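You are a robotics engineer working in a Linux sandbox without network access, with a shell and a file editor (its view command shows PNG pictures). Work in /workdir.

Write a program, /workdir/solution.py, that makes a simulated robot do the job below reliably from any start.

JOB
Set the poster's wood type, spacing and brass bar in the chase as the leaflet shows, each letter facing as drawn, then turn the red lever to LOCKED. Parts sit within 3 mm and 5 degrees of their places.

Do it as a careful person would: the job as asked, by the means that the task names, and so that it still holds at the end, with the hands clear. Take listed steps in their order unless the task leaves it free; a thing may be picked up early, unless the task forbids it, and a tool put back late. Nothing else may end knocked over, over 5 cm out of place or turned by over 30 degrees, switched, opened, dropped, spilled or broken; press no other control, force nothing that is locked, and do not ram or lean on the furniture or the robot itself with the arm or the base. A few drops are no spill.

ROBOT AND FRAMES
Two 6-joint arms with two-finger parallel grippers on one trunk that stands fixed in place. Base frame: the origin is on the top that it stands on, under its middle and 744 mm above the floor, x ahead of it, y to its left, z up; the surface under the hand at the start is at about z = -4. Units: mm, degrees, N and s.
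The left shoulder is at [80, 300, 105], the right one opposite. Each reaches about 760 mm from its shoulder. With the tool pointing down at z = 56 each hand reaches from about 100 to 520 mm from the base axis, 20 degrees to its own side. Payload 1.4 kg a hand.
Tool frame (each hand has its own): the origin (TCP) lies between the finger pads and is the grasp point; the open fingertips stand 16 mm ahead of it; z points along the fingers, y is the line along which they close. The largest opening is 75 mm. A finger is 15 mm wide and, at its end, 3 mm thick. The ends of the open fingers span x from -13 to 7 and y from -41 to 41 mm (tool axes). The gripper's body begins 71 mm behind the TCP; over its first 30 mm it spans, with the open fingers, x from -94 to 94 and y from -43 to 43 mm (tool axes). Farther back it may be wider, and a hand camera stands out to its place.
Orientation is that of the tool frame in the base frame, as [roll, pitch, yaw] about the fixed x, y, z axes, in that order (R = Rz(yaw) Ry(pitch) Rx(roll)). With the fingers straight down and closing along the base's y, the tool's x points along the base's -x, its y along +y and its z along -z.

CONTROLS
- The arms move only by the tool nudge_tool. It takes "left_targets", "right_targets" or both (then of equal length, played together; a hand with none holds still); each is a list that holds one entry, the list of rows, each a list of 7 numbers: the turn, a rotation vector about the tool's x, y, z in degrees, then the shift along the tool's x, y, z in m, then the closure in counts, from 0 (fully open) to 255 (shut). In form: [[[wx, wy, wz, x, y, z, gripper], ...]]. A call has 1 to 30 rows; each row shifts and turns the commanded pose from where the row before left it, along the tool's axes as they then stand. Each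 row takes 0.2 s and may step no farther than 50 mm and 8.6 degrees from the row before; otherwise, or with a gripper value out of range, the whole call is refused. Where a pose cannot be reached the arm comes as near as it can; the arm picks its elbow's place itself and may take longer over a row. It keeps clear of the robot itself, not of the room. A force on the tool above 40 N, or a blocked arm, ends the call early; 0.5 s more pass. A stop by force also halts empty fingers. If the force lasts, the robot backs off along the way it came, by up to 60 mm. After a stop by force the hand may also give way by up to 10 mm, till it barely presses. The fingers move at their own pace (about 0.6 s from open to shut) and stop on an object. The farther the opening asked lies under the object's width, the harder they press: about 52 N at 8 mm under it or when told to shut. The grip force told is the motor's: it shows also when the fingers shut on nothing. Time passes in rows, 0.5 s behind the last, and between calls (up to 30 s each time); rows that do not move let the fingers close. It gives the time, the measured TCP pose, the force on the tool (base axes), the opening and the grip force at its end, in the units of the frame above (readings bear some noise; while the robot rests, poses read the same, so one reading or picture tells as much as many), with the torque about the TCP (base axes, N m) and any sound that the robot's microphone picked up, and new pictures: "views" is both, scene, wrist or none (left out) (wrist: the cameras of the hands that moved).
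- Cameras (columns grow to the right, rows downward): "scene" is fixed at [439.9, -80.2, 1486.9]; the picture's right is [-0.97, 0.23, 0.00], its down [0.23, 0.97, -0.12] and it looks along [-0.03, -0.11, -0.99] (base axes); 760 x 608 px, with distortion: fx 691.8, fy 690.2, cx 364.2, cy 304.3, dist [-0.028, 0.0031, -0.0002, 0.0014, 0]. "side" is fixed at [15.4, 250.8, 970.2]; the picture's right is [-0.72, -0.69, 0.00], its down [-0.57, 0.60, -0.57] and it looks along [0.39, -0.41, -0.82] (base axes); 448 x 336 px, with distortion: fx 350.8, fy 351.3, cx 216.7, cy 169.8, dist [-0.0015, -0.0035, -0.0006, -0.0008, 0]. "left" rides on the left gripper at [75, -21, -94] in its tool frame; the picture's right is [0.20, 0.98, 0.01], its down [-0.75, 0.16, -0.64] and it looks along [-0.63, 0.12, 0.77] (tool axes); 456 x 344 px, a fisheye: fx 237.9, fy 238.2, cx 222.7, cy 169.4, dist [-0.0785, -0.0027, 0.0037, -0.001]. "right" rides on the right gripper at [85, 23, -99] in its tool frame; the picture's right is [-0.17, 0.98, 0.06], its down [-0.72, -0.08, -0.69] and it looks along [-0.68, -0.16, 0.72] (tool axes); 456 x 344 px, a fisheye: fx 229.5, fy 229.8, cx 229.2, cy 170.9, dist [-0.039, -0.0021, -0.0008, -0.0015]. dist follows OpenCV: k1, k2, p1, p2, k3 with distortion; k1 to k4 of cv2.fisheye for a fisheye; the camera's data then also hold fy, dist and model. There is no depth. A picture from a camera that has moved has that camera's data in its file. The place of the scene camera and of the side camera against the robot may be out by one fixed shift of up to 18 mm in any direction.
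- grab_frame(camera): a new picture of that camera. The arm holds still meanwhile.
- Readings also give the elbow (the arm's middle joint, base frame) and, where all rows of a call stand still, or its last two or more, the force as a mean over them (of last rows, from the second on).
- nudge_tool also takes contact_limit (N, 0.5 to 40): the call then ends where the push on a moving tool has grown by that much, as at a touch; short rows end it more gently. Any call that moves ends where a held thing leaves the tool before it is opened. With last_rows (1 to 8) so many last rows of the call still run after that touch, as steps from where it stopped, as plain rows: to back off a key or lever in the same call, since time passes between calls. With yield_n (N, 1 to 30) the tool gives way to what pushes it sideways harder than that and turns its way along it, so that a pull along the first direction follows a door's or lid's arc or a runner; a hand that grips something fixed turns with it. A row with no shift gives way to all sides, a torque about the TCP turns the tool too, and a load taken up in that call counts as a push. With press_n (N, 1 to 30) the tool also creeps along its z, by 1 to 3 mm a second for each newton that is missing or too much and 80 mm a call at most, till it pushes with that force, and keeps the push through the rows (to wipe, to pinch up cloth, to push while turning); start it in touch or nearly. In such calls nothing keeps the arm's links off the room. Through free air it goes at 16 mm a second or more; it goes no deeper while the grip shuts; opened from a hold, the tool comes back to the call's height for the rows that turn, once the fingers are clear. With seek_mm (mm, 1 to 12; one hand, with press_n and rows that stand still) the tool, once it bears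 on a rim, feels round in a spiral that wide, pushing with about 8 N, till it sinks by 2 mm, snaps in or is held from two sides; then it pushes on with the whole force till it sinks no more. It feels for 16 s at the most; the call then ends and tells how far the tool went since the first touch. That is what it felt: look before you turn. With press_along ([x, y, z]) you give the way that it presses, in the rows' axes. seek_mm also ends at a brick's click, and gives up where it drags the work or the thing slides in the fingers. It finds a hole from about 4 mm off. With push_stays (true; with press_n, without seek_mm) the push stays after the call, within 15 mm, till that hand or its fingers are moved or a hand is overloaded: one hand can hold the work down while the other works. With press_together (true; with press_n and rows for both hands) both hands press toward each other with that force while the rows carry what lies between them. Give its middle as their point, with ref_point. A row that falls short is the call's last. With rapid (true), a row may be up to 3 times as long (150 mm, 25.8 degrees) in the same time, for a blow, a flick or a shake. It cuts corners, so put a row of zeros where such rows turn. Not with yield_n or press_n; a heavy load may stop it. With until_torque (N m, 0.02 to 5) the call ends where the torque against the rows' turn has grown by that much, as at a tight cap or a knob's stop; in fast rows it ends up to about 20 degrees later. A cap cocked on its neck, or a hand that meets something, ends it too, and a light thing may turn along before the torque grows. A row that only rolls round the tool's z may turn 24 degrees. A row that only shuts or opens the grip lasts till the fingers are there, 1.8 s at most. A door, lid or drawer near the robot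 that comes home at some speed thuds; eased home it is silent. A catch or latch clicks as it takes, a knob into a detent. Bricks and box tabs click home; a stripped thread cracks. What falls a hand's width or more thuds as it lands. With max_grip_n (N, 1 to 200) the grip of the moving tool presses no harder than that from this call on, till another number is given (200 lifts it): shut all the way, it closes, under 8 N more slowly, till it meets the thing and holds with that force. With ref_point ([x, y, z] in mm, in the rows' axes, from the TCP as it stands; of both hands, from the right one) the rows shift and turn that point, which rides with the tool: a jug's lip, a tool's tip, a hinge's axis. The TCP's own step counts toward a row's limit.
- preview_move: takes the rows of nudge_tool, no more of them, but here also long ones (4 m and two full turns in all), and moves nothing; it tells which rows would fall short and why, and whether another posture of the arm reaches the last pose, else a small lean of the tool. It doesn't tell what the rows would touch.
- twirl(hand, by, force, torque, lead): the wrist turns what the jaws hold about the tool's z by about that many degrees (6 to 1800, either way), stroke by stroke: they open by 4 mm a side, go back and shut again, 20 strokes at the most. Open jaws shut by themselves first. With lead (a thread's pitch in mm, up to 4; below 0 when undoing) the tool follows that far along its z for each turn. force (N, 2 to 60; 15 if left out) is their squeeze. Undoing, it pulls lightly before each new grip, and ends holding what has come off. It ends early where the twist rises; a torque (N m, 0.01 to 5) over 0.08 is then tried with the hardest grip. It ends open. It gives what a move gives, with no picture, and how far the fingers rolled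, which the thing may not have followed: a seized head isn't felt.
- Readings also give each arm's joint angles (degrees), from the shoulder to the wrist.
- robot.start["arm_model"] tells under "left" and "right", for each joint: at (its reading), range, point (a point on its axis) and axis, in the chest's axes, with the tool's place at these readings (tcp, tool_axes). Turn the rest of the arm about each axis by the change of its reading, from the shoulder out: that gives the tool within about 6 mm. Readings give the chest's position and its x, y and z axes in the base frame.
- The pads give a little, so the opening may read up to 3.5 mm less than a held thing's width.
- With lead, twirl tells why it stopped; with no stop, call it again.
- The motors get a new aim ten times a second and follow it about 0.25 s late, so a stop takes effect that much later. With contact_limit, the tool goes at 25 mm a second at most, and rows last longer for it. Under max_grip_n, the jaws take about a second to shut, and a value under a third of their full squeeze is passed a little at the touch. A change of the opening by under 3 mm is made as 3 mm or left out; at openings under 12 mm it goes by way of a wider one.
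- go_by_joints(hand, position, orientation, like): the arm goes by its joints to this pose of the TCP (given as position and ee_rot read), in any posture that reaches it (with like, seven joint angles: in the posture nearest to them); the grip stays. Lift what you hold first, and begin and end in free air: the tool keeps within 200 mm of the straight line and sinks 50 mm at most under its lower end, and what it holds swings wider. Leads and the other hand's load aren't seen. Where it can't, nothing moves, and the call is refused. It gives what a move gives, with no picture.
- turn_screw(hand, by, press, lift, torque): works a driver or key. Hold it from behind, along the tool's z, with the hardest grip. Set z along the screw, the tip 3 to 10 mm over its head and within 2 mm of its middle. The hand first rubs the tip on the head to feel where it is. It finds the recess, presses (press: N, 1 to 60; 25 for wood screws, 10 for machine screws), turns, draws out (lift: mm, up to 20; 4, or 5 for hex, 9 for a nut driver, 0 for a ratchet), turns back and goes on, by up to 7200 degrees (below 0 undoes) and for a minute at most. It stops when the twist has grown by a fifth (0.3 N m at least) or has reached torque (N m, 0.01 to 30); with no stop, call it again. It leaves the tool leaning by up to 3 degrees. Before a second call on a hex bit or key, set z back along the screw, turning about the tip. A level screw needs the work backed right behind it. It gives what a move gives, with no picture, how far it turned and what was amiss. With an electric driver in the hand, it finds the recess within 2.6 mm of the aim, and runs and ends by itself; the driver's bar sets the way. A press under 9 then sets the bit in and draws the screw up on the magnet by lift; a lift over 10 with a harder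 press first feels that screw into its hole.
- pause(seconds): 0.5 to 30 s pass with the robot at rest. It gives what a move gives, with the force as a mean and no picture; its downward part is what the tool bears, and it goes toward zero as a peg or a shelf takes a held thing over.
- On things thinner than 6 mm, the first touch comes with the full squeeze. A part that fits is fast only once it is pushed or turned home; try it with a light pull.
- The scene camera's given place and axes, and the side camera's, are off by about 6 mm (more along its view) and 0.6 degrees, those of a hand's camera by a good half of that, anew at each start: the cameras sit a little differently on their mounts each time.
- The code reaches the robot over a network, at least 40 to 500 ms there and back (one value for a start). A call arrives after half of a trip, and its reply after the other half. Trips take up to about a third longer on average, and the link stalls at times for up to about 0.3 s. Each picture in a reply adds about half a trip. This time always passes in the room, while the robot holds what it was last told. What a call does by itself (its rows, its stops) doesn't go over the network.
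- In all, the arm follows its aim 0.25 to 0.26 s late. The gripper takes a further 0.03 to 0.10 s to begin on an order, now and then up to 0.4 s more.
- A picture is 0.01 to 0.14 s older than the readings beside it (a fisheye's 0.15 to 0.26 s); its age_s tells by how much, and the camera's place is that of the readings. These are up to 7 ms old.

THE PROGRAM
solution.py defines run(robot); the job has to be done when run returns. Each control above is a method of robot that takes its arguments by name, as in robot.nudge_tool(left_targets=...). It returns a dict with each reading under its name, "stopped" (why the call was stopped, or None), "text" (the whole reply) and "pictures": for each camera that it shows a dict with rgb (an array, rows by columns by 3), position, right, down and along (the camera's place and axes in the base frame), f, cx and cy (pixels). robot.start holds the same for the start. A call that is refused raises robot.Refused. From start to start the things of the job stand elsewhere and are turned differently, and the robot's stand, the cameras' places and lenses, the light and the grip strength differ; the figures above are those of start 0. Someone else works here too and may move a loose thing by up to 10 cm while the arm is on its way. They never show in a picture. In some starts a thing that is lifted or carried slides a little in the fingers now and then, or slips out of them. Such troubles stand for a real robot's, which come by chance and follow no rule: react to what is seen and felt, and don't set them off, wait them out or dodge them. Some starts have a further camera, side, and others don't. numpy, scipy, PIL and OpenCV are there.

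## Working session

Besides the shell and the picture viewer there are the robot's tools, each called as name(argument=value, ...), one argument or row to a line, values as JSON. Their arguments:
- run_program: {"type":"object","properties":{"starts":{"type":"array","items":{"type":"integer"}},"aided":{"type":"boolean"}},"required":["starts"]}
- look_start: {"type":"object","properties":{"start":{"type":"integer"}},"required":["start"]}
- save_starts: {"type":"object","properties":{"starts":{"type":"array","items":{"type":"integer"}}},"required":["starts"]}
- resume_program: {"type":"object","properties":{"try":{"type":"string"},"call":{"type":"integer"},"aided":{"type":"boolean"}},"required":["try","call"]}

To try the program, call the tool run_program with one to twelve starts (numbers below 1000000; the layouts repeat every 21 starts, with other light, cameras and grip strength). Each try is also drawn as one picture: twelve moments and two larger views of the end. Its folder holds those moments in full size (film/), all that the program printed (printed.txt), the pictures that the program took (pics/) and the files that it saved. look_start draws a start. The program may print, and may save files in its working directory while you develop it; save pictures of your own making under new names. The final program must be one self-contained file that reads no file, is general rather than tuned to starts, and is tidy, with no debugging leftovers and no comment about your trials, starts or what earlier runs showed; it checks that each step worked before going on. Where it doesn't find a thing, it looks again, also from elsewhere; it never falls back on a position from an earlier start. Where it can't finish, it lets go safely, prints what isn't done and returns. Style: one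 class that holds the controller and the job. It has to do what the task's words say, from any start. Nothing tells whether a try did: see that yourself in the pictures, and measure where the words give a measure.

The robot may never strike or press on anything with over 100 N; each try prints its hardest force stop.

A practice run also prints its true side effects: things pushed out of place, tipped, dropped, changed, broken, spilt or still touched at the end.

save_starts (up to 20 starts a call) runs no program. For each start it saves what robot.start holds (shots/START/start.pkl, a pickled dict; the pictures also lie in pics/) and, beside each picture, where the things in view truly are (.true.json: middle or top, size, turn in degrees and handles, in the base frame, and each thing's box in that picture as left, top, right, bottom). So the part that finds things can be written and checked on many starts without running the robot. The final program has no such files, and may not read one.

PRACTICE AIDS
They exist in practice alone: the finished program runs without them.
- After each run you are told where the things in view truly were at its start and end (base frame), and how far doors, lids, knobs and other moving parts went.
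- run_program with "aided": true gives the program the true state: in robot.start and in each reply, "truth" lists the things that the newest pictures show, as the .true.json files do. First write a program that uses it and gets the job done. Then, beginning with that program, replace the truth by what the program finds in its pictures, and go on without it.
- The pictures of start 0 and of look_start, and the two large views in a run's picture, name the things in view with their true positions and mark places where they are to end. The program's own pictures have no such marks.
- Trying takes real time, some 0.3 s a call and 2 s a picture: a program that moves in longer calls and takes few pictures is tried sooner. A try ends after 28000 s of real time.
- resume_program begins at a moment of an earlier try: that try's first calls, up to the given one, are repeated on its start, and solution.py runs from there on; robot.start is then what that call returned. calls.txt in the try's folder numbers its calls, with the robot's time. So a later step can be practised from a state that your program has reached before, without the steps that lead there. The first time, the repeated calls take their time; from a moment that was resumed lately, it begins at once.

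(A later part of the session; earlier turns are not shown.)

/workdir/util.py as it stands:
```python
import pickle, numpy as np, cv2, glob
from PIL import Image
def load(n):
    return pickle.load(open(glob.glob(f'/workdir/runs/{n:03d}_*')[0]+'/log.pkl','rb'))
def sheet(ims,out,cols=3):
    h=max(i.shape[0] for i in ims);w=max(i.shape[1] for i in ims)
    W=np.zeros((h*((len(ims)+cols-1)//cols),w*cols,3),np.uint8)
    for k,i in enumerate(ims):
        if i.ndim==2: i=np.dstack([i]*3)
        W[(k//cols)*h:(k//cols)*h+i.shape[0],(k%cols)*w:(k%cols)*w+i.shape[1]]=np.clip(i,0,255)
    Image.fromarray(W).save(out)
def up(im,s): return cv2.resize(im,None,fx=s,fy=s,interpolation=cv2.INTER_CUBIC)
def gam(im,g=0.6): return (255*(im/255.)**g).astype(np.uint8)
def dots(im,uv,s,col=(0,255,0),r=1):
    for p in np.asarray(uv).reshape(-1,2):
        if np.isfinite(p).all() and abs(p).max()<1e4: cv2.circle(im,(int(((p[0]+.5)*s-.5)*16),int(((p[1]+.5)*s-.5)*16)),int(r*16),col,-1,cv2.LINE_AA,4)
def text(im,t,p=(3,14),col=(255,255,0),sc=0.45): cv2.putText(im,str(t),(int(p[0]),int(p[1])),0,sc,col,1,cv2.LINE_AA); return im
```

```bash
cd /workdir && sed -n 330,480p src/p6_job.py; cat src/p9_tail.py; cat src/p1_geometry.py
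```

```text
                self.pick(arm, part, grip)
                self.rise(arm)
                return self.insert(arm, slot) if place is None else self.put_down(arm, place)
        for part in parts:
            plan = self.plan_drag(part)
            if plan:
                arm, grip, place = plan
                self.pick(arm, part, grip)
                self.line(arm, shift(z=1.5) @ place @ inv(part.seat), pace=5, force=(0, 0, 0))
                return self.let_go(arm, place, 6)
        raise RuntimeError(f'the {slot.kind} cannot be taken')

    def push(self, slot, across):
        """Pushes a part toward the far wall with the shut fingertips, which feel where it comes to rest."""
        part, half, edge = slot.part, self.box(slot.part)[1], INNER[1] * self.scale - 13
        spot = np.array([part.pose[0, 3] - half[1] - 10, np.clip(part.pose[1, 3] + across, -edge, edge), 6])
        if clearance(np.linspace(spot, spot + (20, 0, 0), 5), self.lever_boxes()[1:]) < 12:
            spot[2] = CAM_TOP * self.scale + 3.5
        arm, tool = self.stance(spot, (np.pi / 2, -np.pi / 2), 0)
        up = shift(z=22 * self.scale + 9 - spot[2])
        way = between(self.tool(arm), up @ tool)
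        if norm(way[:3]) > 90 or norm(way[3:]) > 25 * DEG:
            self.travel(arm, shift(z=HOVER) @ tool)
        self.settle(arm, up @ tool, within=3.5)
        self.settle(arm, tool, within=3)
        length = slot.pose[0, 3] - half[1] - 2 - spot[0]
        self.line(arm, shift(length) @ tool, pace=4, force=(4, 0, 0))
        gone = (apply(self.tool(arm), PAD) - apply(tool, PAD))[0]
        if gone < length + 6:
            part.pose[0, 3] = slot.pose[0, 3] + min(gone - length, 0)
            gone -= 6
            self.line(arm, shift(gone) @ tool, pace=3)
        self.line(arm, shift(gone) @ up @ tool)

    def push_home(self, line):
        for slot in line:
            for across in () if slot.home else (35, -35) if slot.kind in STRIPS else (0,):
                self.push(slot, across * self.scale)
        self.check(*self.look_at(line[0].pose[:3, 3] * (1, 0, 0)), line)
        for slot in line:
            miss = between(slot.pose, slot.part.pose)
            slot.home = abs(miss[1]) < 3.5 and abs(wrap(miss[5], np.pi)) < 5 * DEG

    def sight_lever(self, view):
        angles = np.arange(90, 275) * DEG
        spokes = np.linspace(16, 32, 9)[:, None, None] * np.c_[np.cos(angles), np.sin(angles)]
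        rgb = sample(view.image, pixels(view, at_height(PIVOT + spokes, LEVER_TOP - 4) * self.scale))
        red = ((rgb[..., 0] - rgb[..., 1]) / (rgb.sum(2) + 0.1)).mean(0)
        if red.max() < 0.08:
            raise RuntimeError('the lever is not in sight')
        self.lever = np.average(angles, weights=np.maximum(red - red.max() / 2, 0))

    def turn_lever(self):
        """Grips the lever and turns it toward LOCKED, harder where it resists, until it stops."""
        self.sight_lever(self.look_at(PIVOT * self.scale)[1])
        angles, best = np.arange(self.lever, LOCKED + 20 * DEG, 10 * DEG), (1, None, None)
        for tilt, arm, side in itertools.product(TILTS, self.arms, (np.pi, 0)):
            hold = shift(26 * self.scale, 0, 10.5 * self.scale) @ turn(z=side) @ upright(tilt)
            span = len(list(itertools.takewhile(lambda a: self.reaches(arm, self.lever_pose(a) @ hold, 22), angles)))
            best = max(best, (span, arm, hold), key=lambda option: option[0])
        span, arm, hold = best
        if arm is None:
            raise RuntimeError('the lever is out of reach')
        tool = self.lever_pose(self.lever) @ hold
        arm.opening = 22
        self.travel(arm, shift(z=HOVER) @ tool)
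        self.settle(arm, shift(z=15) @ tool, within=2.5)
        self.settle(arm, tool)
        self.grip(arm, 0)
        effort = 0
        while effort <= 12 and self.lever < angles[span - 1] - 5 * DEG:
            before, goal = self.lever, min(self.lever + 15 * DEG, angles[span - 1])
            self.line(arm, self.lever_pose(goal) @ hold, force=effort * self.lever_pose(before)[:3, 1],
                      torque=(0, 0, 25 * effort))
            pad = apply(self.tool(arm) @ inv(hold), (26 * self.scale, 0, 14 * self.scale))[:2] - PIVOT * self.scale
            self.lever = np.arctan2(pad[1], pad[0]) % (2 * np.pi)
            say('LEVER', self.lever / DEG, yaw_of(self.tool(arm) @ inv(hold)) % (2 * np.pi) / DEG, norm(pad), effort)
            effort += 3 * (self.lever - before < 3 * DEG)
        self.relax(arm)
        self.grip(arm, 22)
        self.rise(arm)
        self.sight_lever(self.look_at(PIVOT * self.scale)[1])
        self.locked = self.lever > LOCKED - 8 * DEG

    # ----------------------------------------------------------------- job

    def recover(self):
        """Gets the hands empty and up after a step that went wrong."""
        for arm in self.arms:
            if arm.parked:
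                continue
            self.relax(arm)
            lost = arm.load and arm.width < arm.load.width - 6
            if lost:
                arm.load = None
            if not arm.load and arm.opening == 0 and arm.width > 3:
                self.grip(arm, min(arm.width + 10, WIDEST))
            self.rise(arm)
            if arm.load:
                hold = inv(arm.load.seat)
                place = next((pose for pose in self.free_places(arm.load, [arm]) if self.reaches(arm, pose @ hold, WIDEST)), None)
                if place is None:
                    raise RuntimeError(f'there is no place to lay the {arm.load.kind}')
                self.put_down(arm, place)
            if lost:
                self.survey()

    def next_step(self):
        for line in self.lines:
            for slot in line:
                if not slot.part:
                    return self.fill(slot)
            if not all(slot.home for slot in line):
                return self.push_home(line)
        return self.turn_lever()

    def progress(self):
        return sum(bool(slot.part) + slot.home for slot in self.slots)

    def work(self):
        best, tries, trouble = 0, 0, None
        while not self.locked:
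            try:
                if trouble:
                    self.recover()
                trouble = None
                self.next_step()
            except (RuntimeError, self.robot.Refused) as error:
                trouble = error
                say('TROUBLE', error)
            best, tries = (self.progress(), 0) if self.progress() > best else (best, tries + 1)
            if tries > 5:
                raise RuntimeError(trouble or 'a step does not succeed')

    def run(self):
        try:
            self.find_workplace()
            self.lay_out()
            self.survey()
            self.work()
        except (RuntimeError, self.robot.Refused) as error:
            undone = [slot.kind for slot in self.slots if not slot.home]
            print(f'Stopped: {error}. Not set: {", ".join(undone)}. The lever is not locked.')
        for arm in self.arms:
            with contextlib.suppress(RuntimeError, self.robot.Refused):
                self.recover()
                self.park(arm)



def run(robot):
    Typesetter(robot).run()
# ---------------------------------------------------------------- geometry


def rot(vector):
    return cv2.Rodrigues(np.asarray(vector, float).reshape(3, 1))[0]


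def rotvec(R):
    return Rotation.from_matrix(R).as_rotvec()


def frame(R=None, p=(0, 0, 0)):
    T = np.eye(4)
    if R is not None:
        T[:3, :3] = R
    T[:3, 3] = p
    return T


def shift(x=0, y=0, z=0):
    return frame(None, (x, y, z))


def turn(x=0, y=0, z=0):
    return frame(rot((x, y, z)))


def twist(x):
    return frame(rot(x[3:6]), x[:3])


def inv(T):
    return frame(T[:3, :3].T, -T[:3, :3].T @ T[:3, 3])


def rescaled(T, factor):
    return frame(T[:3, :3], T[:3, 3] * factor)


def apply(T, points):
    return np.asarray(points, float) @ T[:3, :3].T + T[:3, 3]


def between(A, B):
    """The shift and the turn that lead from A to B, in A's axes."""
    D = inv(A) @ B
    return np.r_[D[:3, 3], rotvec(D[:3, :3])]


def wrap(angle, period=2 * np.pi):
    return (angle + period / 2) % period - period / 2


def yaw_of(T):
    return np.arctan2(-T[0, 1], T[1, 1])


def axes_frame(axes, position):
    U, _, V = np.linalg.svd(np.array(axes, float).T)
    return frame(U @ V, position)


def at_height(xy, z):
    xy = np.asarray(xy, float)
    return np.concatenate([xy, np.full(xy.shape[:-1] + (1,), z)], -1)


def dense(ring, n):
    """A closed ring of points with each side cut into n."""
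    t = np.arange(n)[:, None] / n
    return (ring[:, None] * (1 - t) + np.roll(ring, -1, 0)[:, None] * t).reshape(-1, 3)


def box_distance(points, box):
    """Distance of points from a box (pose of its middle, half sizes); negative inside."""
    pose, half = box
    d = np.abs((points - pose[:3, 3]) @ pose[:3, :3]) - half
    return norm(np.maximum(d, 0), axis=-1) + np.minimum(d.max(-1), 0)


# -------------------------------------------------------------- kinematics


def make_chain(start, hand):
    model = start['arm_model'][hand]
    chest = axes_frame(start['chest axes'], start['chest position'])
    axis = np.array(model['axis'], float)[JOINTS] @ chest[:3, :3].T
    return Record(at=np.radians(model['at'])[JOINTS], range=np.radians(model['range'])[JOINTS],
                  point=apply(chest, np.array(model['point'], float)[JOINTS]),
                  axis=axis / norm(axis, axis=1)[:, None],
                  tool=chest @ axes_frame(model['tool_axes'], model['tcp']))


def links(chain, q):
    """The tool's pose, and a point and the axis of each joint."""
    R, p = np.eye(3), np.zeros(3)
    points, axes = np.zeros((6, 3)), np.zeros((6, 3))
    for j in range(6):
        points[j], axes[j] = R @ chain.point[j] + p, R @ chain.axis[j]
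        R = R @ rot(chain.axis[j] * (q[j] - chain.at[j]))
        p = points[j] - R @ chain.point[j]
    return frame(R, p) @ chain.tool, points, axes


def forward(chain, q):
    return links(chain, q)[0]


def in_range(chain, q, margin=0.005):
    return np.clip(q, chain.range[:, 0] + margin, chain.range[:, 1] - margin)


def inverse(chain, goal, seed=None):
    """Joint angles for a tool pose, near the seed or else with the elbow up; None if there are none."""
    if seed is None:
        wrist = apply(goal, WRIST) - chain.point[0]
        bearing, sense = np.arctan2(wrist[1], wrist[0]), np.sign(chain.axis[0][2])
        seed = [sense * bearing, 0.35, 1.5, 1.2, np.pi / 2, sense * wrap(bearing - yaw_of(goal))]
    q, weight = np.array(seed, float), np.array([1, 1, 1, 200, 200, 200.0])
    for _ in range(20):
        T, points, axes = links(chain, q)
        error = weight * np.r_[goal[:3, 3] - T[:3, 3], rotvec(goal[:3, :3] @ T[:3, :3].T)]
        if np.abs(error).max() < 1e-2:
            q[5] = wrap(q[5])
            return q
        J = np.vstack([np.cross(axes, T[:3, 3] - points).T, axes.T]) * weight[:, None]
        step = np.linalg.solve(J.T @ J + np.eye(6), J.T @ error)
        q += step * min(1, 0.5 / np.abs(step).max())
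    return None


# ----------------------------------------------------------------- cameras


def project(lens, P):
    """Pixels of points given in the camera's frame."""
    k = lens['dist']
    if lens['model'] == 'fisheye':
        r = np.hypot(P[..., 0], P[..., 1]) + 1e-12
        t = np.minimum(np.arctan2(r, P[..., 2]), 1.5)
        gain = t * np.polyval([*k[3::-1], 1], t * t) / r
        x, y = P[..., 0] * gain, P[..., 1] * gain
    else:
        z = np.maximum(P[..., 2], np.hypot(P[..., 0], P[..., 1]) / 1.5 + 1e-6)
        x, y = distort(k, P[..., 0] / z, P[..., 1] / z)
    return np.stack([lens['f'] * x + lens['cx'], lens['fy'] * y + lens['cy']], -1)


def distort(k, a, b):
    r2 = a * a + b * b
    gain = 1 + r2 * (k[0] + r2 * (k[1] + r2 * k[4]))
    return (a * gain + 2 * k[2] * a * b + k[3] * (r2 + 2 * a * a),
            b * gain + k[2] * (r2 + 2 * b * b) + 2 * k[3] * a * b)


def rays(lens, uv):
    """Directions of pixels, in the camera's frame."""
    uv, k = np.asarray(uv, float), lens['dist']
    x, y = (uv[..., 0] - lens['cx']) / lens['f'], (uv[..., 1] - lens['cy']) / lens['fy']
    if lens['model'] == 'fisheye':
        t = d = np.hypot(x, y) + 1e-12
        for _ in range(10):
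            t = np.minimum(d / np.polyval([*k[3::-1], 1], t * t), 1.5)
        return np.stack([x * np.sin(t) / d, y * np.sin(t) / d, np.cos(t)], -1)
    a, b = x, y
    for _ in range(8):
        u, v = distort(k, a, b)
        a, b = a + x - u, b + y - v
    d = np.stack([a, b, np.ones_like(a)], -1)
    return d / norm(d, axis=-1, keepdims=True)


def pixels(view, points):
    return project(view.lens, apply(inv(view.pose), points))


def on_plane(view, uv, z):
    """Where pixels meet the level plane at z; far away for those that look up."""
    d = rays(view.lens, uv) @ view.pose[:3, :3].T
    return view.pose[:3, 3] + d * ((z - view.pose[2, 3]) / np.minimum(d[..., 2], -1e-3))[..., None]


def sample(image, uv, border=0):
    uv = np.asarray(uv, np.float32)
    return cv2.remap(image, uv[..., 0], uv[..., 1], cv2.INTER_LINEAR, borderValue=(border,) * 4)


def blur(image, sigma):
    return cv2.GaussianBlur(np.asarray(image, np.float32), (0, 0), sigma)


def disc(radius):
    return cv2.getStructuringElement(cv2.MORPH_ELLIPSE, (2 * int(radius) + 1,) * 2)


def grow(mask, radius):
    return cv2.dilate(mask.astype(np.uint8), disc(radius)) > 0
```

```bash
cd /workdir && cat src/p4_parts.py; cat src/dev.py 2>/dev/null || cat dev.py; cat build.sh ed.py c9.py
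```

```text
# ------------------------------------------------------- parts in pictures


def make_view(picture, pose, scale, doubt):
    """A picture with its camera's pose; doubt is how far heights in it may be out."""
    rgb = picture['rgb'].astype(np.float32)
    grid = np.stack(np.meshgrid(np.arange(rgb.shape[1]), np.arange(rgb.shape[0])), -1)
    rim = (norm(grid - (picture['cx'], picture['cy']), axis=-1) > 0.96 * picture['f']) & (picture['model'] == 'fisheye')
    return Record(lens=picture, pose=pose, scale=scale, doubt=doubt, rgb=rgb, gray=rgb.mean(2), hidden=rim,
                  rays=rays(picture, grid), close=picture['model'] == 'fisheye')


def level(view, table):
    """Makes the view's colours relative to the bare table, which is the lighter half of the given pixels."""
    colours = view.rgb[table]
    low, high = np.percentile(colours.sum(1), (55, 90))
    rgb = view.rgb / np.median(colours[(colours.sum(1) >= low) & (colours.sum(1) <= high)], 0)
    small = cv2.resize(rgb, None, fx=0.25, fy=0.25, interpolation=cv2.INTER_AREA)
    free = cv2.resize(view.hidden.astype(np.float32), small.shape[1::-1], interpolation=cv2.INTER_AREA) == 0
    white = np.ones_like(small)
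    for tolerance, dimmest, width in ((0.15, 0.55, 12), (0.09, 0.7, 6), (0.06, 0.8, 4)):
        light, warmth, tint = np.moveaxis(small / white @ TONES, -1, 0)
        bare = free & (np.hypot(warmth, tint) < tolerance) & (light > dimmest) & (light < 2 - dimmest)
        white = (blur(small * bare[..., None], width) + 0.01 * white) / (blur(bare, width)[..., None] + 0.01)
    view.gray, view.image = rgb.mean(2), rgb / cv2.resize(white, rgb.shape[1::-1])
    view.tones = blur(view.image, 0.7) @ TONES


@functools.lru_cache(maxsize=None)
def faces(kind, sides):
    """A part's faces from back to front: labels 1 to 3 by their axis, 4 and 5 for the flank and face of the glyph."""
    low, high = -HALF[kind], HALF[kind] - [0, 0, RELIEF * (kind in GLYPH)]
    body = []
    for axis in np.flatnonzero(sides):
        corners = np.roll(at_height(CORNERS, sides[axis]), axis + 1, axis=1)
        body.append((int(axis) + 1, [dense(np.where(corners > 0, high, low), 12 if kind in STRIPS else 3)]))
    glyph = [(label, [dense(at_height(ring, high[2] + RELIEF * rise), 2) for ring in GLYPH[kind]])
             for label, rise in ((4, 0), (4, 0.5), (5, 1)) if kind in GLYPH]
    ordered = body + glyph if sides[2] > 0 else glyph + body
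    ends = iter(np.cumsum([len(ring) for _, rings in ordered for ring in rings]))
    spans = [(label, [np.s_[end - len(ring):end] for ring, end in zip(rings, ends)]) for label, rings in ordered]
    return np.vstack([ring for _, rings in ordered for ring in rings]), spans


def render(kind, eye, to_pixels, shape, fine):
    """The share of each pixel that each of a part's five kinds of face covers."""
    points, spans = faces(kind, tuple(np.sign(eye) * (np.abs(eye) > HALF[kind])))
    uv = np.round(((np.clip(to_pixels(points), -3000, 3000) + 0.5) * fine - 0.5) * 16).astype(np.int32)
    labels = np.zeros((shape[0] * fine, shape[1] * fine), np.uint8)
    for label, rings in spans:
        cv2.fillPoly(labels, [uv[ring] for ring in rings], label, shift=4)
    labels = cv2.erode(labels, None) if fine > 2 else labels
    return np.stack([cv2.resize(cv2.compare(labels, k, cv2.CMP_EQ), shape[::-1], interpolation=cv2.INTER_AREA)
                     for k in range(1, 6)], -1).astype(np.float32) / 255


def usual_colours(kind, pose, gleam=1):
    light = 0.55 + (gleam - 0.55) * np.abs(pose[2, [0, 1, 2, 2, 2]])
    return np.minimum(np.array([COLOUR[kind]] * 3 + [INK] * 2) * light[:, None], GLARE).astype(np.float32)


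def draw(view, kind, pose, softness):
    """The part as it would look there, in the colours that suit the picture best."""
    T = rescaled(inv(view.pose) @ pose, 1 / view.scale)
    uv = project(view.lens, dense(box_corners((T, HALF[kind])), 4))
    pad = 7 + 4 * softness
    low, high = np.clip([uv.min(0) - pad, uv.max(0) + pad], 0, view.gray.shape[::-1]).astype(int)
    if (high - low).min() < 8:
        return None
    crop = np.s_[low[1]:high[1], low[0]:high[0]]
    seen, free = view.image[crop], ~view.hidden[crop]
    cover = blur(render(kind, inv(T)[:3, 3], lambda P: project(view.lens, apply(T, P)) - low, free.shape, 4), 0.8)
    body = cover.sum(2)
    use = free & (blur(body, 0.7 + softness) > 0.02)
    if (body * free).sum() < 15:
        return None
    outside = ((blur(body, 0.7) < 0.03) & free) + np.float32(1e-6)
    ground = blur(seen * outside[..., None], 2.5) / blur(outside, 2.5)[..., None]
    A, y = cover[use], (seen - (1 - body)[..., None] * ground)[use]
    weight, usual = np.ones((len(A), 1), np.float32), usual_colours(kind, pose)
    for _ in range(2):
        colours = np.linalg.solve(A.T @ (A * weight) + 0.5 * np.eye(5), A.T @ (y * weight) + 0.5 * usual)
        weight = 1 / (1 + ((A @ colours - y) ** 2).sum(1, keepdims=True) / 0.15 ** 2)
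    drawn = cover @ colours.astype(np.float32) + (1 - body)[..., None] * ground
    return Record(T=T, low=low, seen=seen, drawn=drawn, use=use, free=free, cover=cover, body=body, ground=ground,
                  colours=colours, usual=usual)


def fit_part(view, kind, guess, sigma, steps=(2, 1.5, 1, 0.7, 0.7, 0.7)):
    """Refines a part's pose on the picture; sigma is the doubt in the guess, in the part's axes."""
    if kind in SPACERS:
        return fit_spacer(view, kind, guess, sigma)
    x, prior, half, pose = np.zeros(6), np.diag(1 / np.square(sigma)), HALF[kind], guess
    for softness in steps:
        d = draw(view, kind, pose, softness)
        if d is None:
            return None
        error = blur((d.drawn - d.seen) * d.free[..., None], softness)[d.use]
        down, right = np.gradient(blur(d.drawn, softness), axis=(0, 1))
        eye = inv(d.T)[:3, 3]
        ray = rays(view.lens, np.argwhere(d.use)[:, ::-1] + d.low) @ d.T[:3, :3] + 1e-9
        a, b = (-half - eye) / ray, (half - eye) / ray
        depth = np.minimum(np.minimum(a, b).max(1), np.maximum(a, b).min(1))
        flow = pose_jacobian(view.lens, d.T, np.clip(eye + ray * depth[:, None], -half, half))[1]
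        J = -(right[d.use][:, :, None] * flow[:, None, 0] + down[d.use][:, :, None] * flow[:, None, 1]).reshape(-1, 6)
        square = (error ** 2).sum(1)
        weight = np.repeat(1 / (np.median(square) + square / 9 + 1e-5), 3) / (4 + 12 * softness ** 2)
        x -= np.linalg.solve(J.T @ (J * weight[:, None]) + prior, J.T @ (weight * error.ravel()) + prior @ x)
        pose = guess @ twist(np.r_[x[:3] * view.scale, x[3:]])
    return rate(view, kind, pose)


def rate(view, kind, pose):
    """How much of the picture the part explains (gain), and what share it leaves unexplained (misfit)."""
    d = draw(view, kind, pose, 0)
    if d is None:
        return None
    lights = np.arange(0.5, 2.4 if kind == 'bar' else 1.7, 0.02)
    lit = np.minimum(d.usual * lights[:, None, None], GLARE if kind == 'bar' else 2)
    best = norm(lit - d.colours, axis=2).argmin(0)
    colours = (0.3 * d.colours + 0.7 * lit[best, range(5)]).astype(np.float32)
    shade = np.clip(d.ground.mean(2, keepdims=True), 0.75, 1.1)
    drawn = d.cover @ colours + (1 - d.body)[..., None] * shade
    bare, left = ((blur((d.seen - other) * d.free[..., None], 0.8)[d.use] @ TONES) ** 2 for other in (shade, drawn))
    return Record(kind=kind, pose=pose, gain=bare.sum() - 3 * left.sum(), misfit=left.sum() / bare.sum(),
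                  hue_misfit=left[:, 1].sum() / bare[:, 1].sum(), shown=(d.body * d.free).sum() / d.body.sum())


def block_edges(kind, eye):
    """Short pieces of the edges of a plain block that the eye sees, each as five points."""
    half, pieces = HALF[kind], []
    for axis, corner in itertools.product(range(3), at_height(CORNERS, 0)):
        middle, count = np.roll(corner, axis + 1) * half, int(np.ceil(half[axis] / 5))
        if (middle * (eye - middle) > 0).any():
            shares = np.linspace(-0.85, 0.85, 5 * count).reshape(count, 5, 1)
            pieces.append(middle + shares * half * np.eye(3)[axis])
    return np.vstack(pieces)


def fit_spacer(view, kind, guess, sigma):
    """Steel can have the table's own colour, so it is fitted and rated by its sharp edges."""
    pieces = block_edges(kind, (inv(guess) @ view.pose)[:3, 3] / view.scale) * view.scale
    hidden = view.hidden.astype(np.float32)
    random, x, spread, pose = np.random.default_rng(0), np.zeros(6), np.eye(6) / 3, guess
    for _ in range(3):
        uv = pixels(view, apply(pose, pieces))
        length = norm(uv[:, -1] - uv[:, 0], axis=1)
        across = (uv[:, -1] - uv[:, 0])[:, ::-1] * (1, -1) / length[:, None]
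        lines = uv[:, :, None] + across[:, None, None] * np.arange(-60, 61)[:, None] / 4
        profiles, covered = (sum(sample(image, lines[:, k], 1) for k in range(5)) / 5 for image in (view.tones, hidden))
        steps = sum(np.roll(profiles, 4 * k, 1) * weight for k, weight in ((-3, 1 / 3), (-1, -1), (1, 1), (3, -1 / 3)))
        free, strength = maximum_filter1d(covered, 17) == 0, ((steps / FAINT) ** 2).sum(2)
        strength = np.where(free, strength / ((0.15 if view.close else 0.3) + 3 * np.percentile(strength, 30)), 1)
        scores = np.log1p(strength) * length[:, None] / 5
        scores[:, :12] = scores[:, -12:] = 0
        J = np.einsum('ni,nij->nj', across, pose_jacobian(view.lens, inv(view.pose) @ pose, pieces[:, 2])[1]) * sigma
        origin = x
        for _ in range(3):
            tries = random.multivariate_normal(x, spread, 3000)
            places = np.clip(np.round(4 * (tries - origin) @ J.T) + 60, 0, 120).astype(int)
            best = tries[np.argsort((tries ** 2).sum(1) - scores[range(len(pieces)), places].sum(1))[:60]]
            x, spread = best[:20].mean(0), 1.5 * np.cov(best.T)
        pose = guess @ twist(x * sigma)
    weight = length * free[:, 60]
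    missing = weight @ (1 / (1 + strength[:, 59:62].max(1)))
    uv = pixels(view, apply(pose, dense(at_height(CORNERS / 2, 1), 3) * HALF[kind] * view.scale))
    light, warmth, _ = sample(view.tones, uv[None])[0].T
    unlike = ((light < 0.5) | (np.abs(warmth + 0.1) > 0.25)) & (sample(hidden, uv[None], 1)[0] == 0)
    return Record(kind=kind, pose=pose, gain=weight.sum() - 2.5 * missing, misfit=(missing + 1) / (weight.sum() + 1),
                  hue_misfit=unlike.sum() / 6, shown=weight.sum() / length.sum())


def grain(image):
    """How clearly an edge runs through each pixel, as a vector at twice its angle."""
    down, right = np.gradient(blur(image, 0.6) - blur(image, 2.5), axis=(0, 1))
    a, b, c = (blur(product.sum(2), 0.6) for product in (right ** 2, down ** 2, right * down))
    return np.dstack([a - b, 2 * c]) / (a + b + 0.06)[..., None]


def guesses(view, spot, reach, kinds):
    """For each kind and way round, the pose on the table that best matches the picture round the spot."""
    step, found = 1.8 * view.scale, []
    eye = view.pose[:3, 3]
    free = (~view.hidden).astype(np.float32)
    image = blur(view.image - 1, max(0.3, 0.4 * step * view.lens['f'] / norm(eye - spot)))
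    for kind in kinds:
        half = HALF[kind] * view.scale
        top = spot[2] + 2 * half[2]
        n = int(norm(half[:2]) / step + 2 * half[2] * min(norm((eye - spot)[:2]) / (eye[2] - spot[2]), 1) / step) + 2
        m = int((reach + half[0] * (kind in STRIPS)) / step)
        grid = spot[:2] + step * np.stack(np.meshgrid(*[np.arange(-n - m, n + m + 1)] * 2), -1)
        uv = pixels(view, at_height(grid, top))
        seen, weight = sample(image, uv), sample(free, uv)
        if kind in SPACERS:
            layers, weight = [grain(seen @ TONES / FAINT)], cv2.erode(weight, None)
        else:
            layers = [seen @ TONES, ((seen @ TONES) ** 2).sum(2)]
        layers = np.dstack(layers + [np.ones_like(weight)]) * weight[..., None]

        def flatten(points):
            way = apply(pose, points * view.scale) - eye
            return (eye[:2] + way[:, :2] * ((top - eye[2]) / way[:, 2:]) - spot[:2]) / step + n

        best = []
        for yaw in range(0, 180 if kind in EITHER_WAY else 360, 4 if kind in STRIPS else 12 if kind in GLYPH else 9):
            pose = shift(*spot) @ shift(z=half[2]) @ turn(z=yaw * DEG)
            cover = render(kind, apply(inv(pose), eye) / view.scale, flatten, (2 * n + 1,) * 2, 2)
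            gains = [cv2.matchTemplate(layers, pattern, cv2.TM_CCORR) for pattern in patterns(kind, pose, cover)]
            _, gain, _, (column, row) = cv2.minMaxLoc(np.max(gains, 0))
            best.append((gain, kind, shift(*(grid[row + n, column + n] - spot[:2])) @ pose))
        peaks = maximum_filter1d([gain for gain, _, _ in best], 5, mode='wrap')
        found += [guess for guess, peak in zip(best, peaks) if guess[0] == peak]
    return sorted(found, key=lambda g: -g[0])


def patterns(kind, pose, cover):
    """What guesses matches with the picture: a spacer's edges, or the colours of another part with its shadow."""
    if kind in SPACERS:
        edges = grain(3 * cover)
        yield np.dstack([edges, -0.35 * norm(edges, axis=2)])
        return
    cover = blur(cover, 0.7)
    body = cover.sum(2)
    for gleam in GLEAMS if kind == 'bar' else (1,):
        drawn = (cover @ (usual_colours(kind, pose, gleam) - 1) - (0.4 * blur(body, 3) * (1 - body))[..., None]) @ TONES
        yield np.dstack([4 * drawn, -body, -2 * (drawn ** 2).sum(2)])


def identify(view, spot, reach, kinds):
    """The best fitting parts round a spot on the table, best first."""
    rough = guesses(view, spot, reach, kinds)
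    rough = [g for g in rough[:8] if g[0] > rough[0][0] - 0.3 * abs(rough[0][0]) and (g[0] > 0 or g[1] not in SPACERS)]
    fits = [fit_part(view, kind, pose, (6, 6, view.doubt, 0.01, 0.01, 0.2)) for _, kind, pose in rough]
    return sorted(filter(None, fits), key=lambda fit: -fit.gain)


def box_outline(view, box):
    """Mask of the pixels whose rays meet a box, and how far off they meet it."""
    pose, half = box
    depth = np.full(view.gray.shape, np.inf, np.float32)
    uv = pixels(view, dense(box_corners(box)[[0, 1, 2, 3, 0, 4, 5, 6, 7, 4]], 8))
    low, high = np.clip([uv.min(0) - 2, uv.max(0) + 3], 0, depth.shape[::-1]).astype(int)
    crop = np.s_[low[1]:high[1], low[0]:high[0]]
    T = inv(pose) @ view.pose
    ray = view.rays[crop] @ T[:3, :3].T + 1e-9
    a, b = (-half - T[:3, 3]) / ray, (half - T[:3, 3]) / ray
    near, far = np.minimum(a, b).max(-1), np.maximum(a, b).min(-1)
    depth[crop] = np.where((near < far) & (far > 0), near, np.inf)
    return np.isfinite(depth), depth


def screened(view, others, own=None):
    """The view with other things hidden, except where they lie behind the box own."""
    mine = np.inf if own is None else box_outline(view, own)[1]
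    covered = np.zeros_like(view.hidden)
    for box in others:
        covered |= box_outline(view, box)[1] < mine
    return Record(**{**vars(view), 'hidden': view.hidden | grow(covered, 1)})


def plausible(fit):
    return fit is not None and fit.shown > 0.3 and fit.misfit < 0.3 and fit.hue_misfit < 0.5


def find_parts(view, region, floor):
    """The parts that lie on the plane z = floor within a region of the picture."""
    light, warmth, _ = np.moveaxis(blur(view.tones, 2), -1, 0)
    zoom = min(view.pose[2, 3] / view.lens['f'] / 1.8, 1)
    edges = norm(grain(cv2.resize(view.tones / FAINT, None, fx=zoom, fy=zoom, interpolation=cv2.INTER_AREA)), axis=2)
    edges = cv2.resize(edges, light.shape[::-1]) * ~grow(view.hidden | (warmth > 0.2) | (light < 0.5), 3 / zoom)
    parts = []
    for strength, kinds, tries in ((warmth / 0.12, (*GLYPH, *STRIPS), 40), (blur(edges, 5 / zoom) / 0.35, SPACERS, 15)):
        strength = strength * (region & ~grow(view.hidden, 3))
        for _ in range(tries):
            _, peak, _, seed = cv2.minMaxLoc(strength)
            if peak < 1:
                break
            spot = on_plane(view, seed, floor + 12)
            strength[grow(box_outline(view, (shift(*spot), 12 + 8 * (kinds == SPACERS)))[0], 1)] = 0
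            fits = identify(view, at_height(spot[:2], floor), 28, kinds)
            if DEBUG: DEBUG.append((seed, peak, fits, kinds))
            if fits and plausible(fits[0]) and (fits[0].shown > 0.72 or kinds != SPACERS):
                fits[0].rivals = {fit.kind for fit in fits if fit.gain > 0.8 * fits[0].gain}
                parts.append(fits[0])
                view = screened(view, [(fits[0].pose, HALF[fits[0].kind] * view.scale)])
                strength[grow(view.hidden, 3)] = 0
    return parts




# ===================== development hooks (not part of the final program)
import pickle, time, traceback
DEBUG = None; T0 = time.time()
np.set_printoptions(suppress=True, linewidth=200, precision=2)
LOG = open('log.txt', 'w'); VIEWS = []; CALLS = []
def say(*a): print(len(CALLS), *a, file=LOG, flush=True)
def P(T): return '(%.1f %.1f %.1f y%.1f t%.1f)' % (*T[:3, 3], yaw_of(T) / DEG, np.arccos(min(abs(T[2, 2]), 1)) / DEG)
class Tap:
    def __init__(s, r): s.r = r; s.start = r.start; s.Refused = r.Refused; s.t = 0
    def __getattr__(s, n):
        def f(**k):
            if time.time() - T0 > 3000: raise SystemError('dev time limit')
            t = time.time(); out = getattr(s.r, n)(**k); s.t += time.time() - t
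            CALLS.append((n, k, out)); return out
        return f
def snapshot(s):
    return pickle.dumps({k: v for k, v in vars(s).items() if k not in ('robot', 'reading')})
_fe = fit_edges
def fit_edges(view, camera, edges, sigma, reaches):
    f = _fe(view, camera, edges, sigma, reaches); d = between(camera, f.pose)
    say('   edges', edges.__name__, f.hits, '%.2f' % f.share, d[:3], d[3:] / DEG); return f
class Dev(Typesetter):
    def send(s, arm, poses, views='none'):
        g = arm.goal
        try: super().send(arm, poses, views)
        finally: say('      mv', arm.hand[0], len(poses), 'T' if s.touching else '', P(s.tool(arm)), s.tool(arm)[:3, 3] - s.posture(arm, g)[0][:3, 3], 'dq', (arm.q - g) / DEG, 'bias [] e%.0f' % (arm.q[2] / DEG), 'w', arm.width, s.reading[arm.hand + '_ft_force'], s.reading['stopped'] or '', *[l for l in s.reading['text'].split('\n') if not l.startswith(('left_', 'right_', 'chest', 't:', 'left joints', 'right joints', 'truth'))]); s.touching = True
    touching = True
    def follow(s, arm, path, touching=False):
        s.touching = touching; super().follow(arm, path, touching)
    def look(s, arm):
        v = super().look(arm); VIEWS.append((len(CALLS), arm.hand, snapshot(s))); say('  look', len(VIEWS) - 1, arm.hand); return v
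    def overhead(s, pose):
        v = super().overhead(pose); VIEWS.append((len(CALLS), 'scene', snapshot(s))); say('  look', len(VIEWS) - 1, 'scene'); return v
    def calibrate(s, arm, d):
        super().calibrate(arm, d); say('  cal', arm.hand, len(arm.sightings), arm.errors[:3], arm.errors[3:] / DEG, '%.4f' % s.scale)
    def take_in(s, view, *a, **k):
        old = list(s.loose); r = super().take_in(view, *a, **k)
        say('  take_in', len(s.loose), 'gone', *[p.kind + P(p.pose) for p in old if not any(p is o for o in s.loose)], 'new', *[p.kind + P(p.pose) for p in s.loose if not any(p is o for o in old)]); return r
    def refit(s, view, part):
        f = super().refit(view, part); say('   refit', part.kind, F(f, part.pose)); return f
    def inspect(s, arm, view, part):
        super().inspect(arm, view, part); say(' INSPECT', part.kind, P(part.pose), 'fix', s.tool(arm)[:3, 3] - (inv(arm.fix) @ s.tool(arm))[:3, 3])
    def plan(s, part, slot=None):
        t = time.time(); r = super().plan(part, slot)
        say('PLAN', part.kind, P(part.pose), r and (r[0].hand, r[1].side, r[1].skew, r[1].tilt, '%.1f' % r[1].cost, r[1].seat[:3, 3], r[2] is not None and P(r[2])), '%.1fs' % (time.time() - t), 't', s.reading['t']); return r
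    def sight_load(s, arm, view):
        seat = arm.load.seat
        try: return super().sight_load(arm, view)
        finally: say(' LOAD', arm.load.kind, F(LAST[0], s.tool(arm) @ seat), 'w %.1f' % (arm.width - arm.load.width))
    def let_go(s, arm, rest, *a):
        d = between(rest, s.tool(arm) @ arm.load.seat); say(' DOWN', arm.load.kind, d[:3], d[3:] / DEG); super().let_go(arm, rest, *a)
    def push(s, slot, *a):
        s.felt = None; super().push(slot, *a); say(' PUSHED', slot.kind, '%.1f' % (s.felt[0] - slot.pose[0, 3] + s.box(slot.part)[1][1] + 2), 'z %.1f' % s.felt[2])
    def line(s, arm, tool, **k):
        super().line(arm, tool, **k)
        if k.get('force') is not None: s.felt = apply(s.tool(arm), PAD); s.felt[2] -= apply(tool, PAD)[2]
def F(f, T):
    if f is None: return 'none'
    d = between(T, f.pose); return '%s %s mis %.2f hue %.2f shown %.2f %s' % (d[:3], d[3:] / DEG, f.misfit, f.hue_misfit, f.shown, 'ok' if plausible(f) else 'BAD')
_fp, LAST = fit_part, [None]
def fit_part(*a, **k):
    LAST[0] = _fp(*a, **k); return LAST[0]
def run(robot):
    t = time.time(); tap = Tap(robot); d = Dev(tap)
    try: job(d)
    except Exception: say(traceback.format_exc()); print(traceback.format_exc()[-600:])
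    say('time %.0f in calls %.0f sim %s' % (time.time() - t, tap.t, d.reading['t']))
    for n, k, out in CALLS:
        for p in out.get('pictures', {}).values(): p['rgb'] = cv2.imencode('.png', p['rgb'])[1]
    pickle.dump((robot.start, CALLS, VIEWS), open('log.pkl', 'wb'))
def job(d): d.run()
#!/bin/bash
cd /workdir; cat src/p*.py dev.py "$@" > solution.py; python3 -m py_compile solution.py
python3 chk.py
import glob
def _find(a):
    hits=[p for p in sorted(glob.glob('/workdir/src/p*.py'))+['/workdir/dev.py'] if a in open(p).read()]
    assert hits,('NOT FOUND',a); return hits[0]
def rep(a,new):
    p=_find(a); s=open(p).read(); assert s.count(a)==1,('MANY',a); open(p,'w').write(s.replace(a,new))
def sub(a,b,new):
    p=_find(a); s=open(p).read(); i=s.index(a); j=s.index(b,i+len(a)); open(p,'w').write(s[:i]+new+s[j:])
from lib import *
import time,sys
from multiprocessing import Pool
cv2.setNumThreads(1)
R=pickle.load(open('det.pkl','rb')); S={x[0]:x[3] for x in pickle.load(open('scenes.pkl','rb')) if x[3] is not None}
def scenario(r):
    s,v,Ps,D,t,truth=r; Ps=[p[0] for p in Ps]; n=[0]
    def pv(**k): n[0]+=1; return dict(text='')
    d=Typesetter(Record(start=S[s],preview_move=pv)); d.n=n; d.scale=SCALE[s%21]
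    C=v.robot@inv(v.pose); C=shift(*C[:2,3])@turn(z=yaw_of(C))
    off=np.median([min((np.array(t['centre'][:2])-(C@p.pose)[:2,3] for p in Ps),key=norm) for t in truth],0); C=shift(*off,truth[0]['foot_top_z'][0]+5)@C
    for a in d.arms: a.base=inv(C); a.q=a.goal=FOLDED-(120*DEG,0,0,0,0,0); a.parked=True
    v.hidden=v.hidden*False; d.cards=find_cards(v); d.table=apply(inv(C),at_height([(600,-720),(600,450),(-80,450),(-80,-720)] if C[1,3]<0 else [(600,-450),(600,720),(-80,720),(-80,-450)],0))[:,:2]
    d.loose=[Record(kind=p.kind,pose=shift(*p.pose[:2,3],(HALF[p.kind][2]-BED)*d.scale)@turn(z=yaw_of(p.pose)),failed=[]) for p in Ps]
    d.loose=[p for p in d.loose if clearance(p.pose[:3,3],d.stands()[0])>5 and (C@p.pose)[0,3]>-50]; d.lay_out(); d.C=C; return d
def work(r):
    d=scenario(r); o='L%d '%(r[0]%21); t0=time.time(); left=list(d.loose)
    for sl in d.slots:
        c=[p for p in left if p.kind==sl.kind]
        if not c: o+='?'+sl.kind+' '; sl.part=Record(kind=sl.kind,pose=sl.pose.copy()); continue
        p=c[0]; left=[x for x in left if x is not p]; pl=d.plan(p,sl)
        for k in range(3):
            if pl is None:
                dr=d.plan_drag(p)
                if not dr: break
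                o+='drag%s%s%d/%d%s'%(p.kind[:3],dr[0].hand[0],dr[1].tilt,dr[1].skew,(dr[2]-p.pose)[:2,3].round()); p.pose=dr[2]; pl=d.plan(p,sl)
        if pl is None: o+='**%s%s** '%(p.kind,(d.C@p.pose)[:2,3].round())
        elif pl[2] is not None:
            o+='%s>%s%d/%d'%(p.kind[:3],pl[0].hand[0],pl[1].tilt,pl[1].skew); p.pose=pl[2]; pl=d.plan(p,sl); o+=' ' if pl and pl[2] is None else '!! '
        elif pl[1].cost>4: o+='%s:%s%d '%(p.kind[:3],pl[0].hand[0],pl[1].tilt)
        d.loose=left; p.pose=d.way_in(sl)[2].copy(); sl.part=p
        if sl.before: sl.before.part.pose=sl.before.pose.copy()
        if sl.last: p.pose=sl.pose.copy()
    return o+' pv %d %.0fs'%(d.n[0],time.time()-t0)
if __name__=='__main__':
    for o in Pool(2).imap(work,R): print(o)
```

```bash
cd /workdir && ls runs | tail -30; cat lib.py; cat sm.py; cat lg.sh; ls runs/015_start21; ls x*.py
```

```text
009_start2
010_start1
011_start0
011_start1
011_start2
011_start5
012_start2
012_start3
012_start4
012_start5
013_start2
013_start3
013_start4
013_start5
013_start8
013_start9
014_start5
014_start8
015_start10
015_start21
015_start22
015_start3
015_start4
015_start5
015_start6
015_start7
015_start8
017_start2
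017_start3
018_start3
import glob
_s=''.join(open(_f).read() for _f in sorted(glob.glob('/workdir/src/p*.py'))); open('/tmp/all.py','w').write(_s); exec(compile(_s,'/tmp/all.py','exec')); say=print
from util import load,sheet,up,gam,dots,text,pickle
np.set_printoptions(suppress=True,linewidth=200,precision=2)
SCALE={0:1.143,1:1.044,2:1.028,3:1.12,4:.982,5:1.029,6:1.143,7:1.081,8:.994,9:1.093,10:1.071}
DEBUG=[0]
def P(T): return '(%.1f %.1f %.1f y%.1f t%.1f)' % (*T[:3, 3], yaw_of(T) / DEG, np.arccos(min(abs(T[2, 2]), 1)) / DEG)
_R={}
def runlog(run):
    if run not in _R: _R.clear(); _R[run]=pickle.load(open(f'/workdir/runs/{run}/log.pkl','rb'))
    return _R[run]
def reply(run,n):
    out=dict(runlog(run)[1][n-1][2]); out['pictures']={k:{**p,'rgb':cv2.imdecode(p['rgb'],1)} for k,p in out.get('pictures',{}).items()}; return out
class Off(Typesetter):
    def __init__(s): pass
    def follow(s,*a,**k): pass
    def send(s,*a,**k): pass
    def park(s,*a,**k): pass
def state(run,i):
    """controller state at look i, its arm and the view (hand views only)"""
    start,C,V=runlog(run); n,hand,snap=V[i]; d=Off(); vars(d).update(pickle.loads(snap)); r=reply(run,n)
    d.robot=Record(start=start,grab_frame=lambda camera:r,preview_move=lambda **k:dict(text='')); d.reading=r
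    if hand=='scene': return d,None,None
    arm=[a for a in d.arms if a.hand==hand][0]; return d,arm,d.look(arm)
def show(v,parts=(),s=1,hid=True):
    im=np.clip(v.image*190,0,255).astype(np.uint8)
    if hid: im[v.hidden]=im[v.hidden]*[.6,.8,.6]+[0,30,0]
    im=up(im,s) if s!=1 else im
    for p in parts:
        c=box_corners((p.pose,HALF[p.kind]*v.scale)); uv=(pixels(v,dense(c[4:],6))+.5)*s-.5
        cv2.polylines(im,[(uv*16).astype(np.int32)],True,(0,0,255),1,cv2.LINE_AA,4); text(im,p.kind[:3],uv.max(0),(255,0,0))
    return im
import sys,glob,re
for r in sorted(glob.glob('/workdir/runs/'+sys.argv[1]+'*')):
    try: L=open(r+'/log.txt').read().split('\n')
    except: continue
    print('==',r[14:],L[-2],'| picks',sum(' LOAD' in l for l in L),'reloc',sum('PLAN' in l and 'False)' not in l for l in L))
    last=''
    for l in L:
        if 'PLAN' in l: last=re.sub(r'array\(.*?\), ','',l.split('PLAN')[1])[:90]
        if 'TROUBLE' in l or 'Error' in l: print('  ',l[:150],'<',last)
#!/bin/bash
# lg.sh run_start from to : compact log
awk -v a=$2 -v b=$3 '$1>=a && $1<=b' runs/${1/_/_start}/log.txt | sed -E 's/ dq \[[^]]*\] bias \[[^]]*\]//; s/ +/ /g; s/\[ /[/g' | cut -c1-${4:-150}
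calls.txt
film
film.png
log.pkl
log.txt
pics
printed.txt
solution.py
x1.py
x2.py
x3.py
x4.py
x5.py
```

View /workdir/start0/pics/000_scene.png

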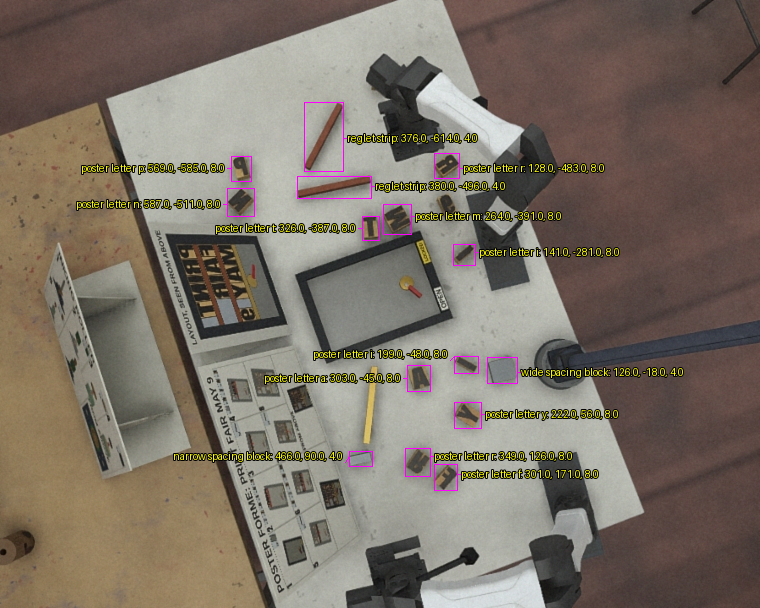

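```bash
cd /workdir && export OMP_NUM_THREADS=1; cat src/p2_edges.py | sed -n 85,127p; cat x5.py; cat runs/018_start3/printed.txt | head -70 | cut -c1-200
```

```text
        if score > best[0]:
            best = (score, shift(*grid[row, column], 10 - WALL_TOP * scale) @ turn(z=yaw), scale)
    return rescaled(inv(best[1]) @ view.pose, 1 / best[2])


def finger_edges(_eye):
    """Points on the outline of the fully open fingers as the hand's camera sees it."""
    lines = [((7.27, 1.98, 13.7), (7.29, 6.67, -12.77), np.linspace(0.08, 0.92, 10), (0, 1, 0)),
             ((7.29, 6.67, -12.77), (7.36, 18.79, -42), np.linspace(0.08, 0.85, 12), (0, 1, 0)),
             ((-1.9, -0.78, 15.53), (-15.61, -0.76, 0.39), np.linspace(0.25, 0.8, 4), (0, -1, 0)),
             ((-15.61, -0.76, 0.39), (-56.81, 2, -45), np.linspace(0.05, 0.9, 16), (0, -1, 0)),
             ((7.27, 0, 13.7), (7.27, 1.98, 13.7), (0.3, 0.5), (0, 0, 1))]
    one = np.array([(a + t * np.subtract(b, a) + (0, WIDEST / 2, 0), np.subtract(b, a) / 10, outward)
                    for a, b, shares, outward in lines for t in shares])
    return np.concatenate([one, one * (1, -1, 1)]).transpose(1, 0, 2)


@functools.lru_cache(maxsize=64)
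def finger_points(opening):
    """Points on the surface of each finger."""
    z = np.array([15.5, 12, 8, 4, 0, -4, -8, -13, -20, -30, -43, -57, -71])
    back, thick = (np.interp(-z, -FINGER[:, 0], FINGER[:, k]) for k in (1, 2))
    one = np.array([(x, opening / 2 + y, z[i]) for i in range(len(z))
                    for x in np.linspace(back[i], FINGER_FRONT, 4) for y in (0, thick[i])])
    return np.array([one, one * (1, -1, 1)])


@functools.lru_cache(maxsize=None)
def upright(tilt):
    """The tool's pose with its fingertips on the origin, pointing down and by tilt degrees ahead."""
    T = turn(y=np.pi - tilt * DEG)
    return shift(-apply(T, PAD)[0], 0, -apply(T, finger_points(0))[..., 2].min()) @ T


def clearance(points, boxes):
    middle = points.reshape(-1, 3).mean(0)
    return min([50] + [box_distance(points, box).min() for box in boxes if box_distance(middle, box) < 150])


def finger_clearance(tool, opening, boxes):
    return clearance(apply(tool, np.vstack([*finger_points(opening), PALM])), boxes)



def job(d):
    rng=np.random.default_rng(int(abs(d.reading['left_position'][0])*10)); out=[]
    for a in d.arms: d.park(a)
    left,right=d.arms; foot=right.chain.point[0]
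    for arm,N in ((right,500),):
        start=FOLDED.copy()
        if arm is left: start=inverse(arm.chain,shift(200,-180,120)@turn(z=-75*DEG)@upright(20))
        arm.opening=0; d.follow(arm,d.arc(arm,[arm.q,FOLDED,start])); n=0
        while n<N:
            spot=np.array([rng.uniform(45,105),rng.uniform(-110,110),rng.uniform(0,20)]); yaw=rng.uniform(-np.pi,np.pi); tilt=rng.uniform(-40,40); lean=rng.choice([0,rng.uniform(-45,45)]); op=rng.choice([0,30,60,75])
            T=shift(*foot[:2])@shift(*spot)@turn(z=yaw)@turn(x=lean*DEG)@upright(round(tilt))
            q=inverse(arm.chain,T)
            if q is None or norm(in_range(arm.chain,q,2*DEG)-q)>0 or q[2]<15*DEG: continue
            poses=[forward(arm.chain,arm.q+(q-arm.q)*t) for t in (.25,.5,.75,1)]
            t=d.robot.r.preview_move(**d.rows(arm,poses,op))['text']; n+=1
            out.append((arm.hand,spot,yaw,tilt,lean,op,q,T,t))
        d.park(arm)
    pickle.dump(out,open('map.pkl','wb'))
```

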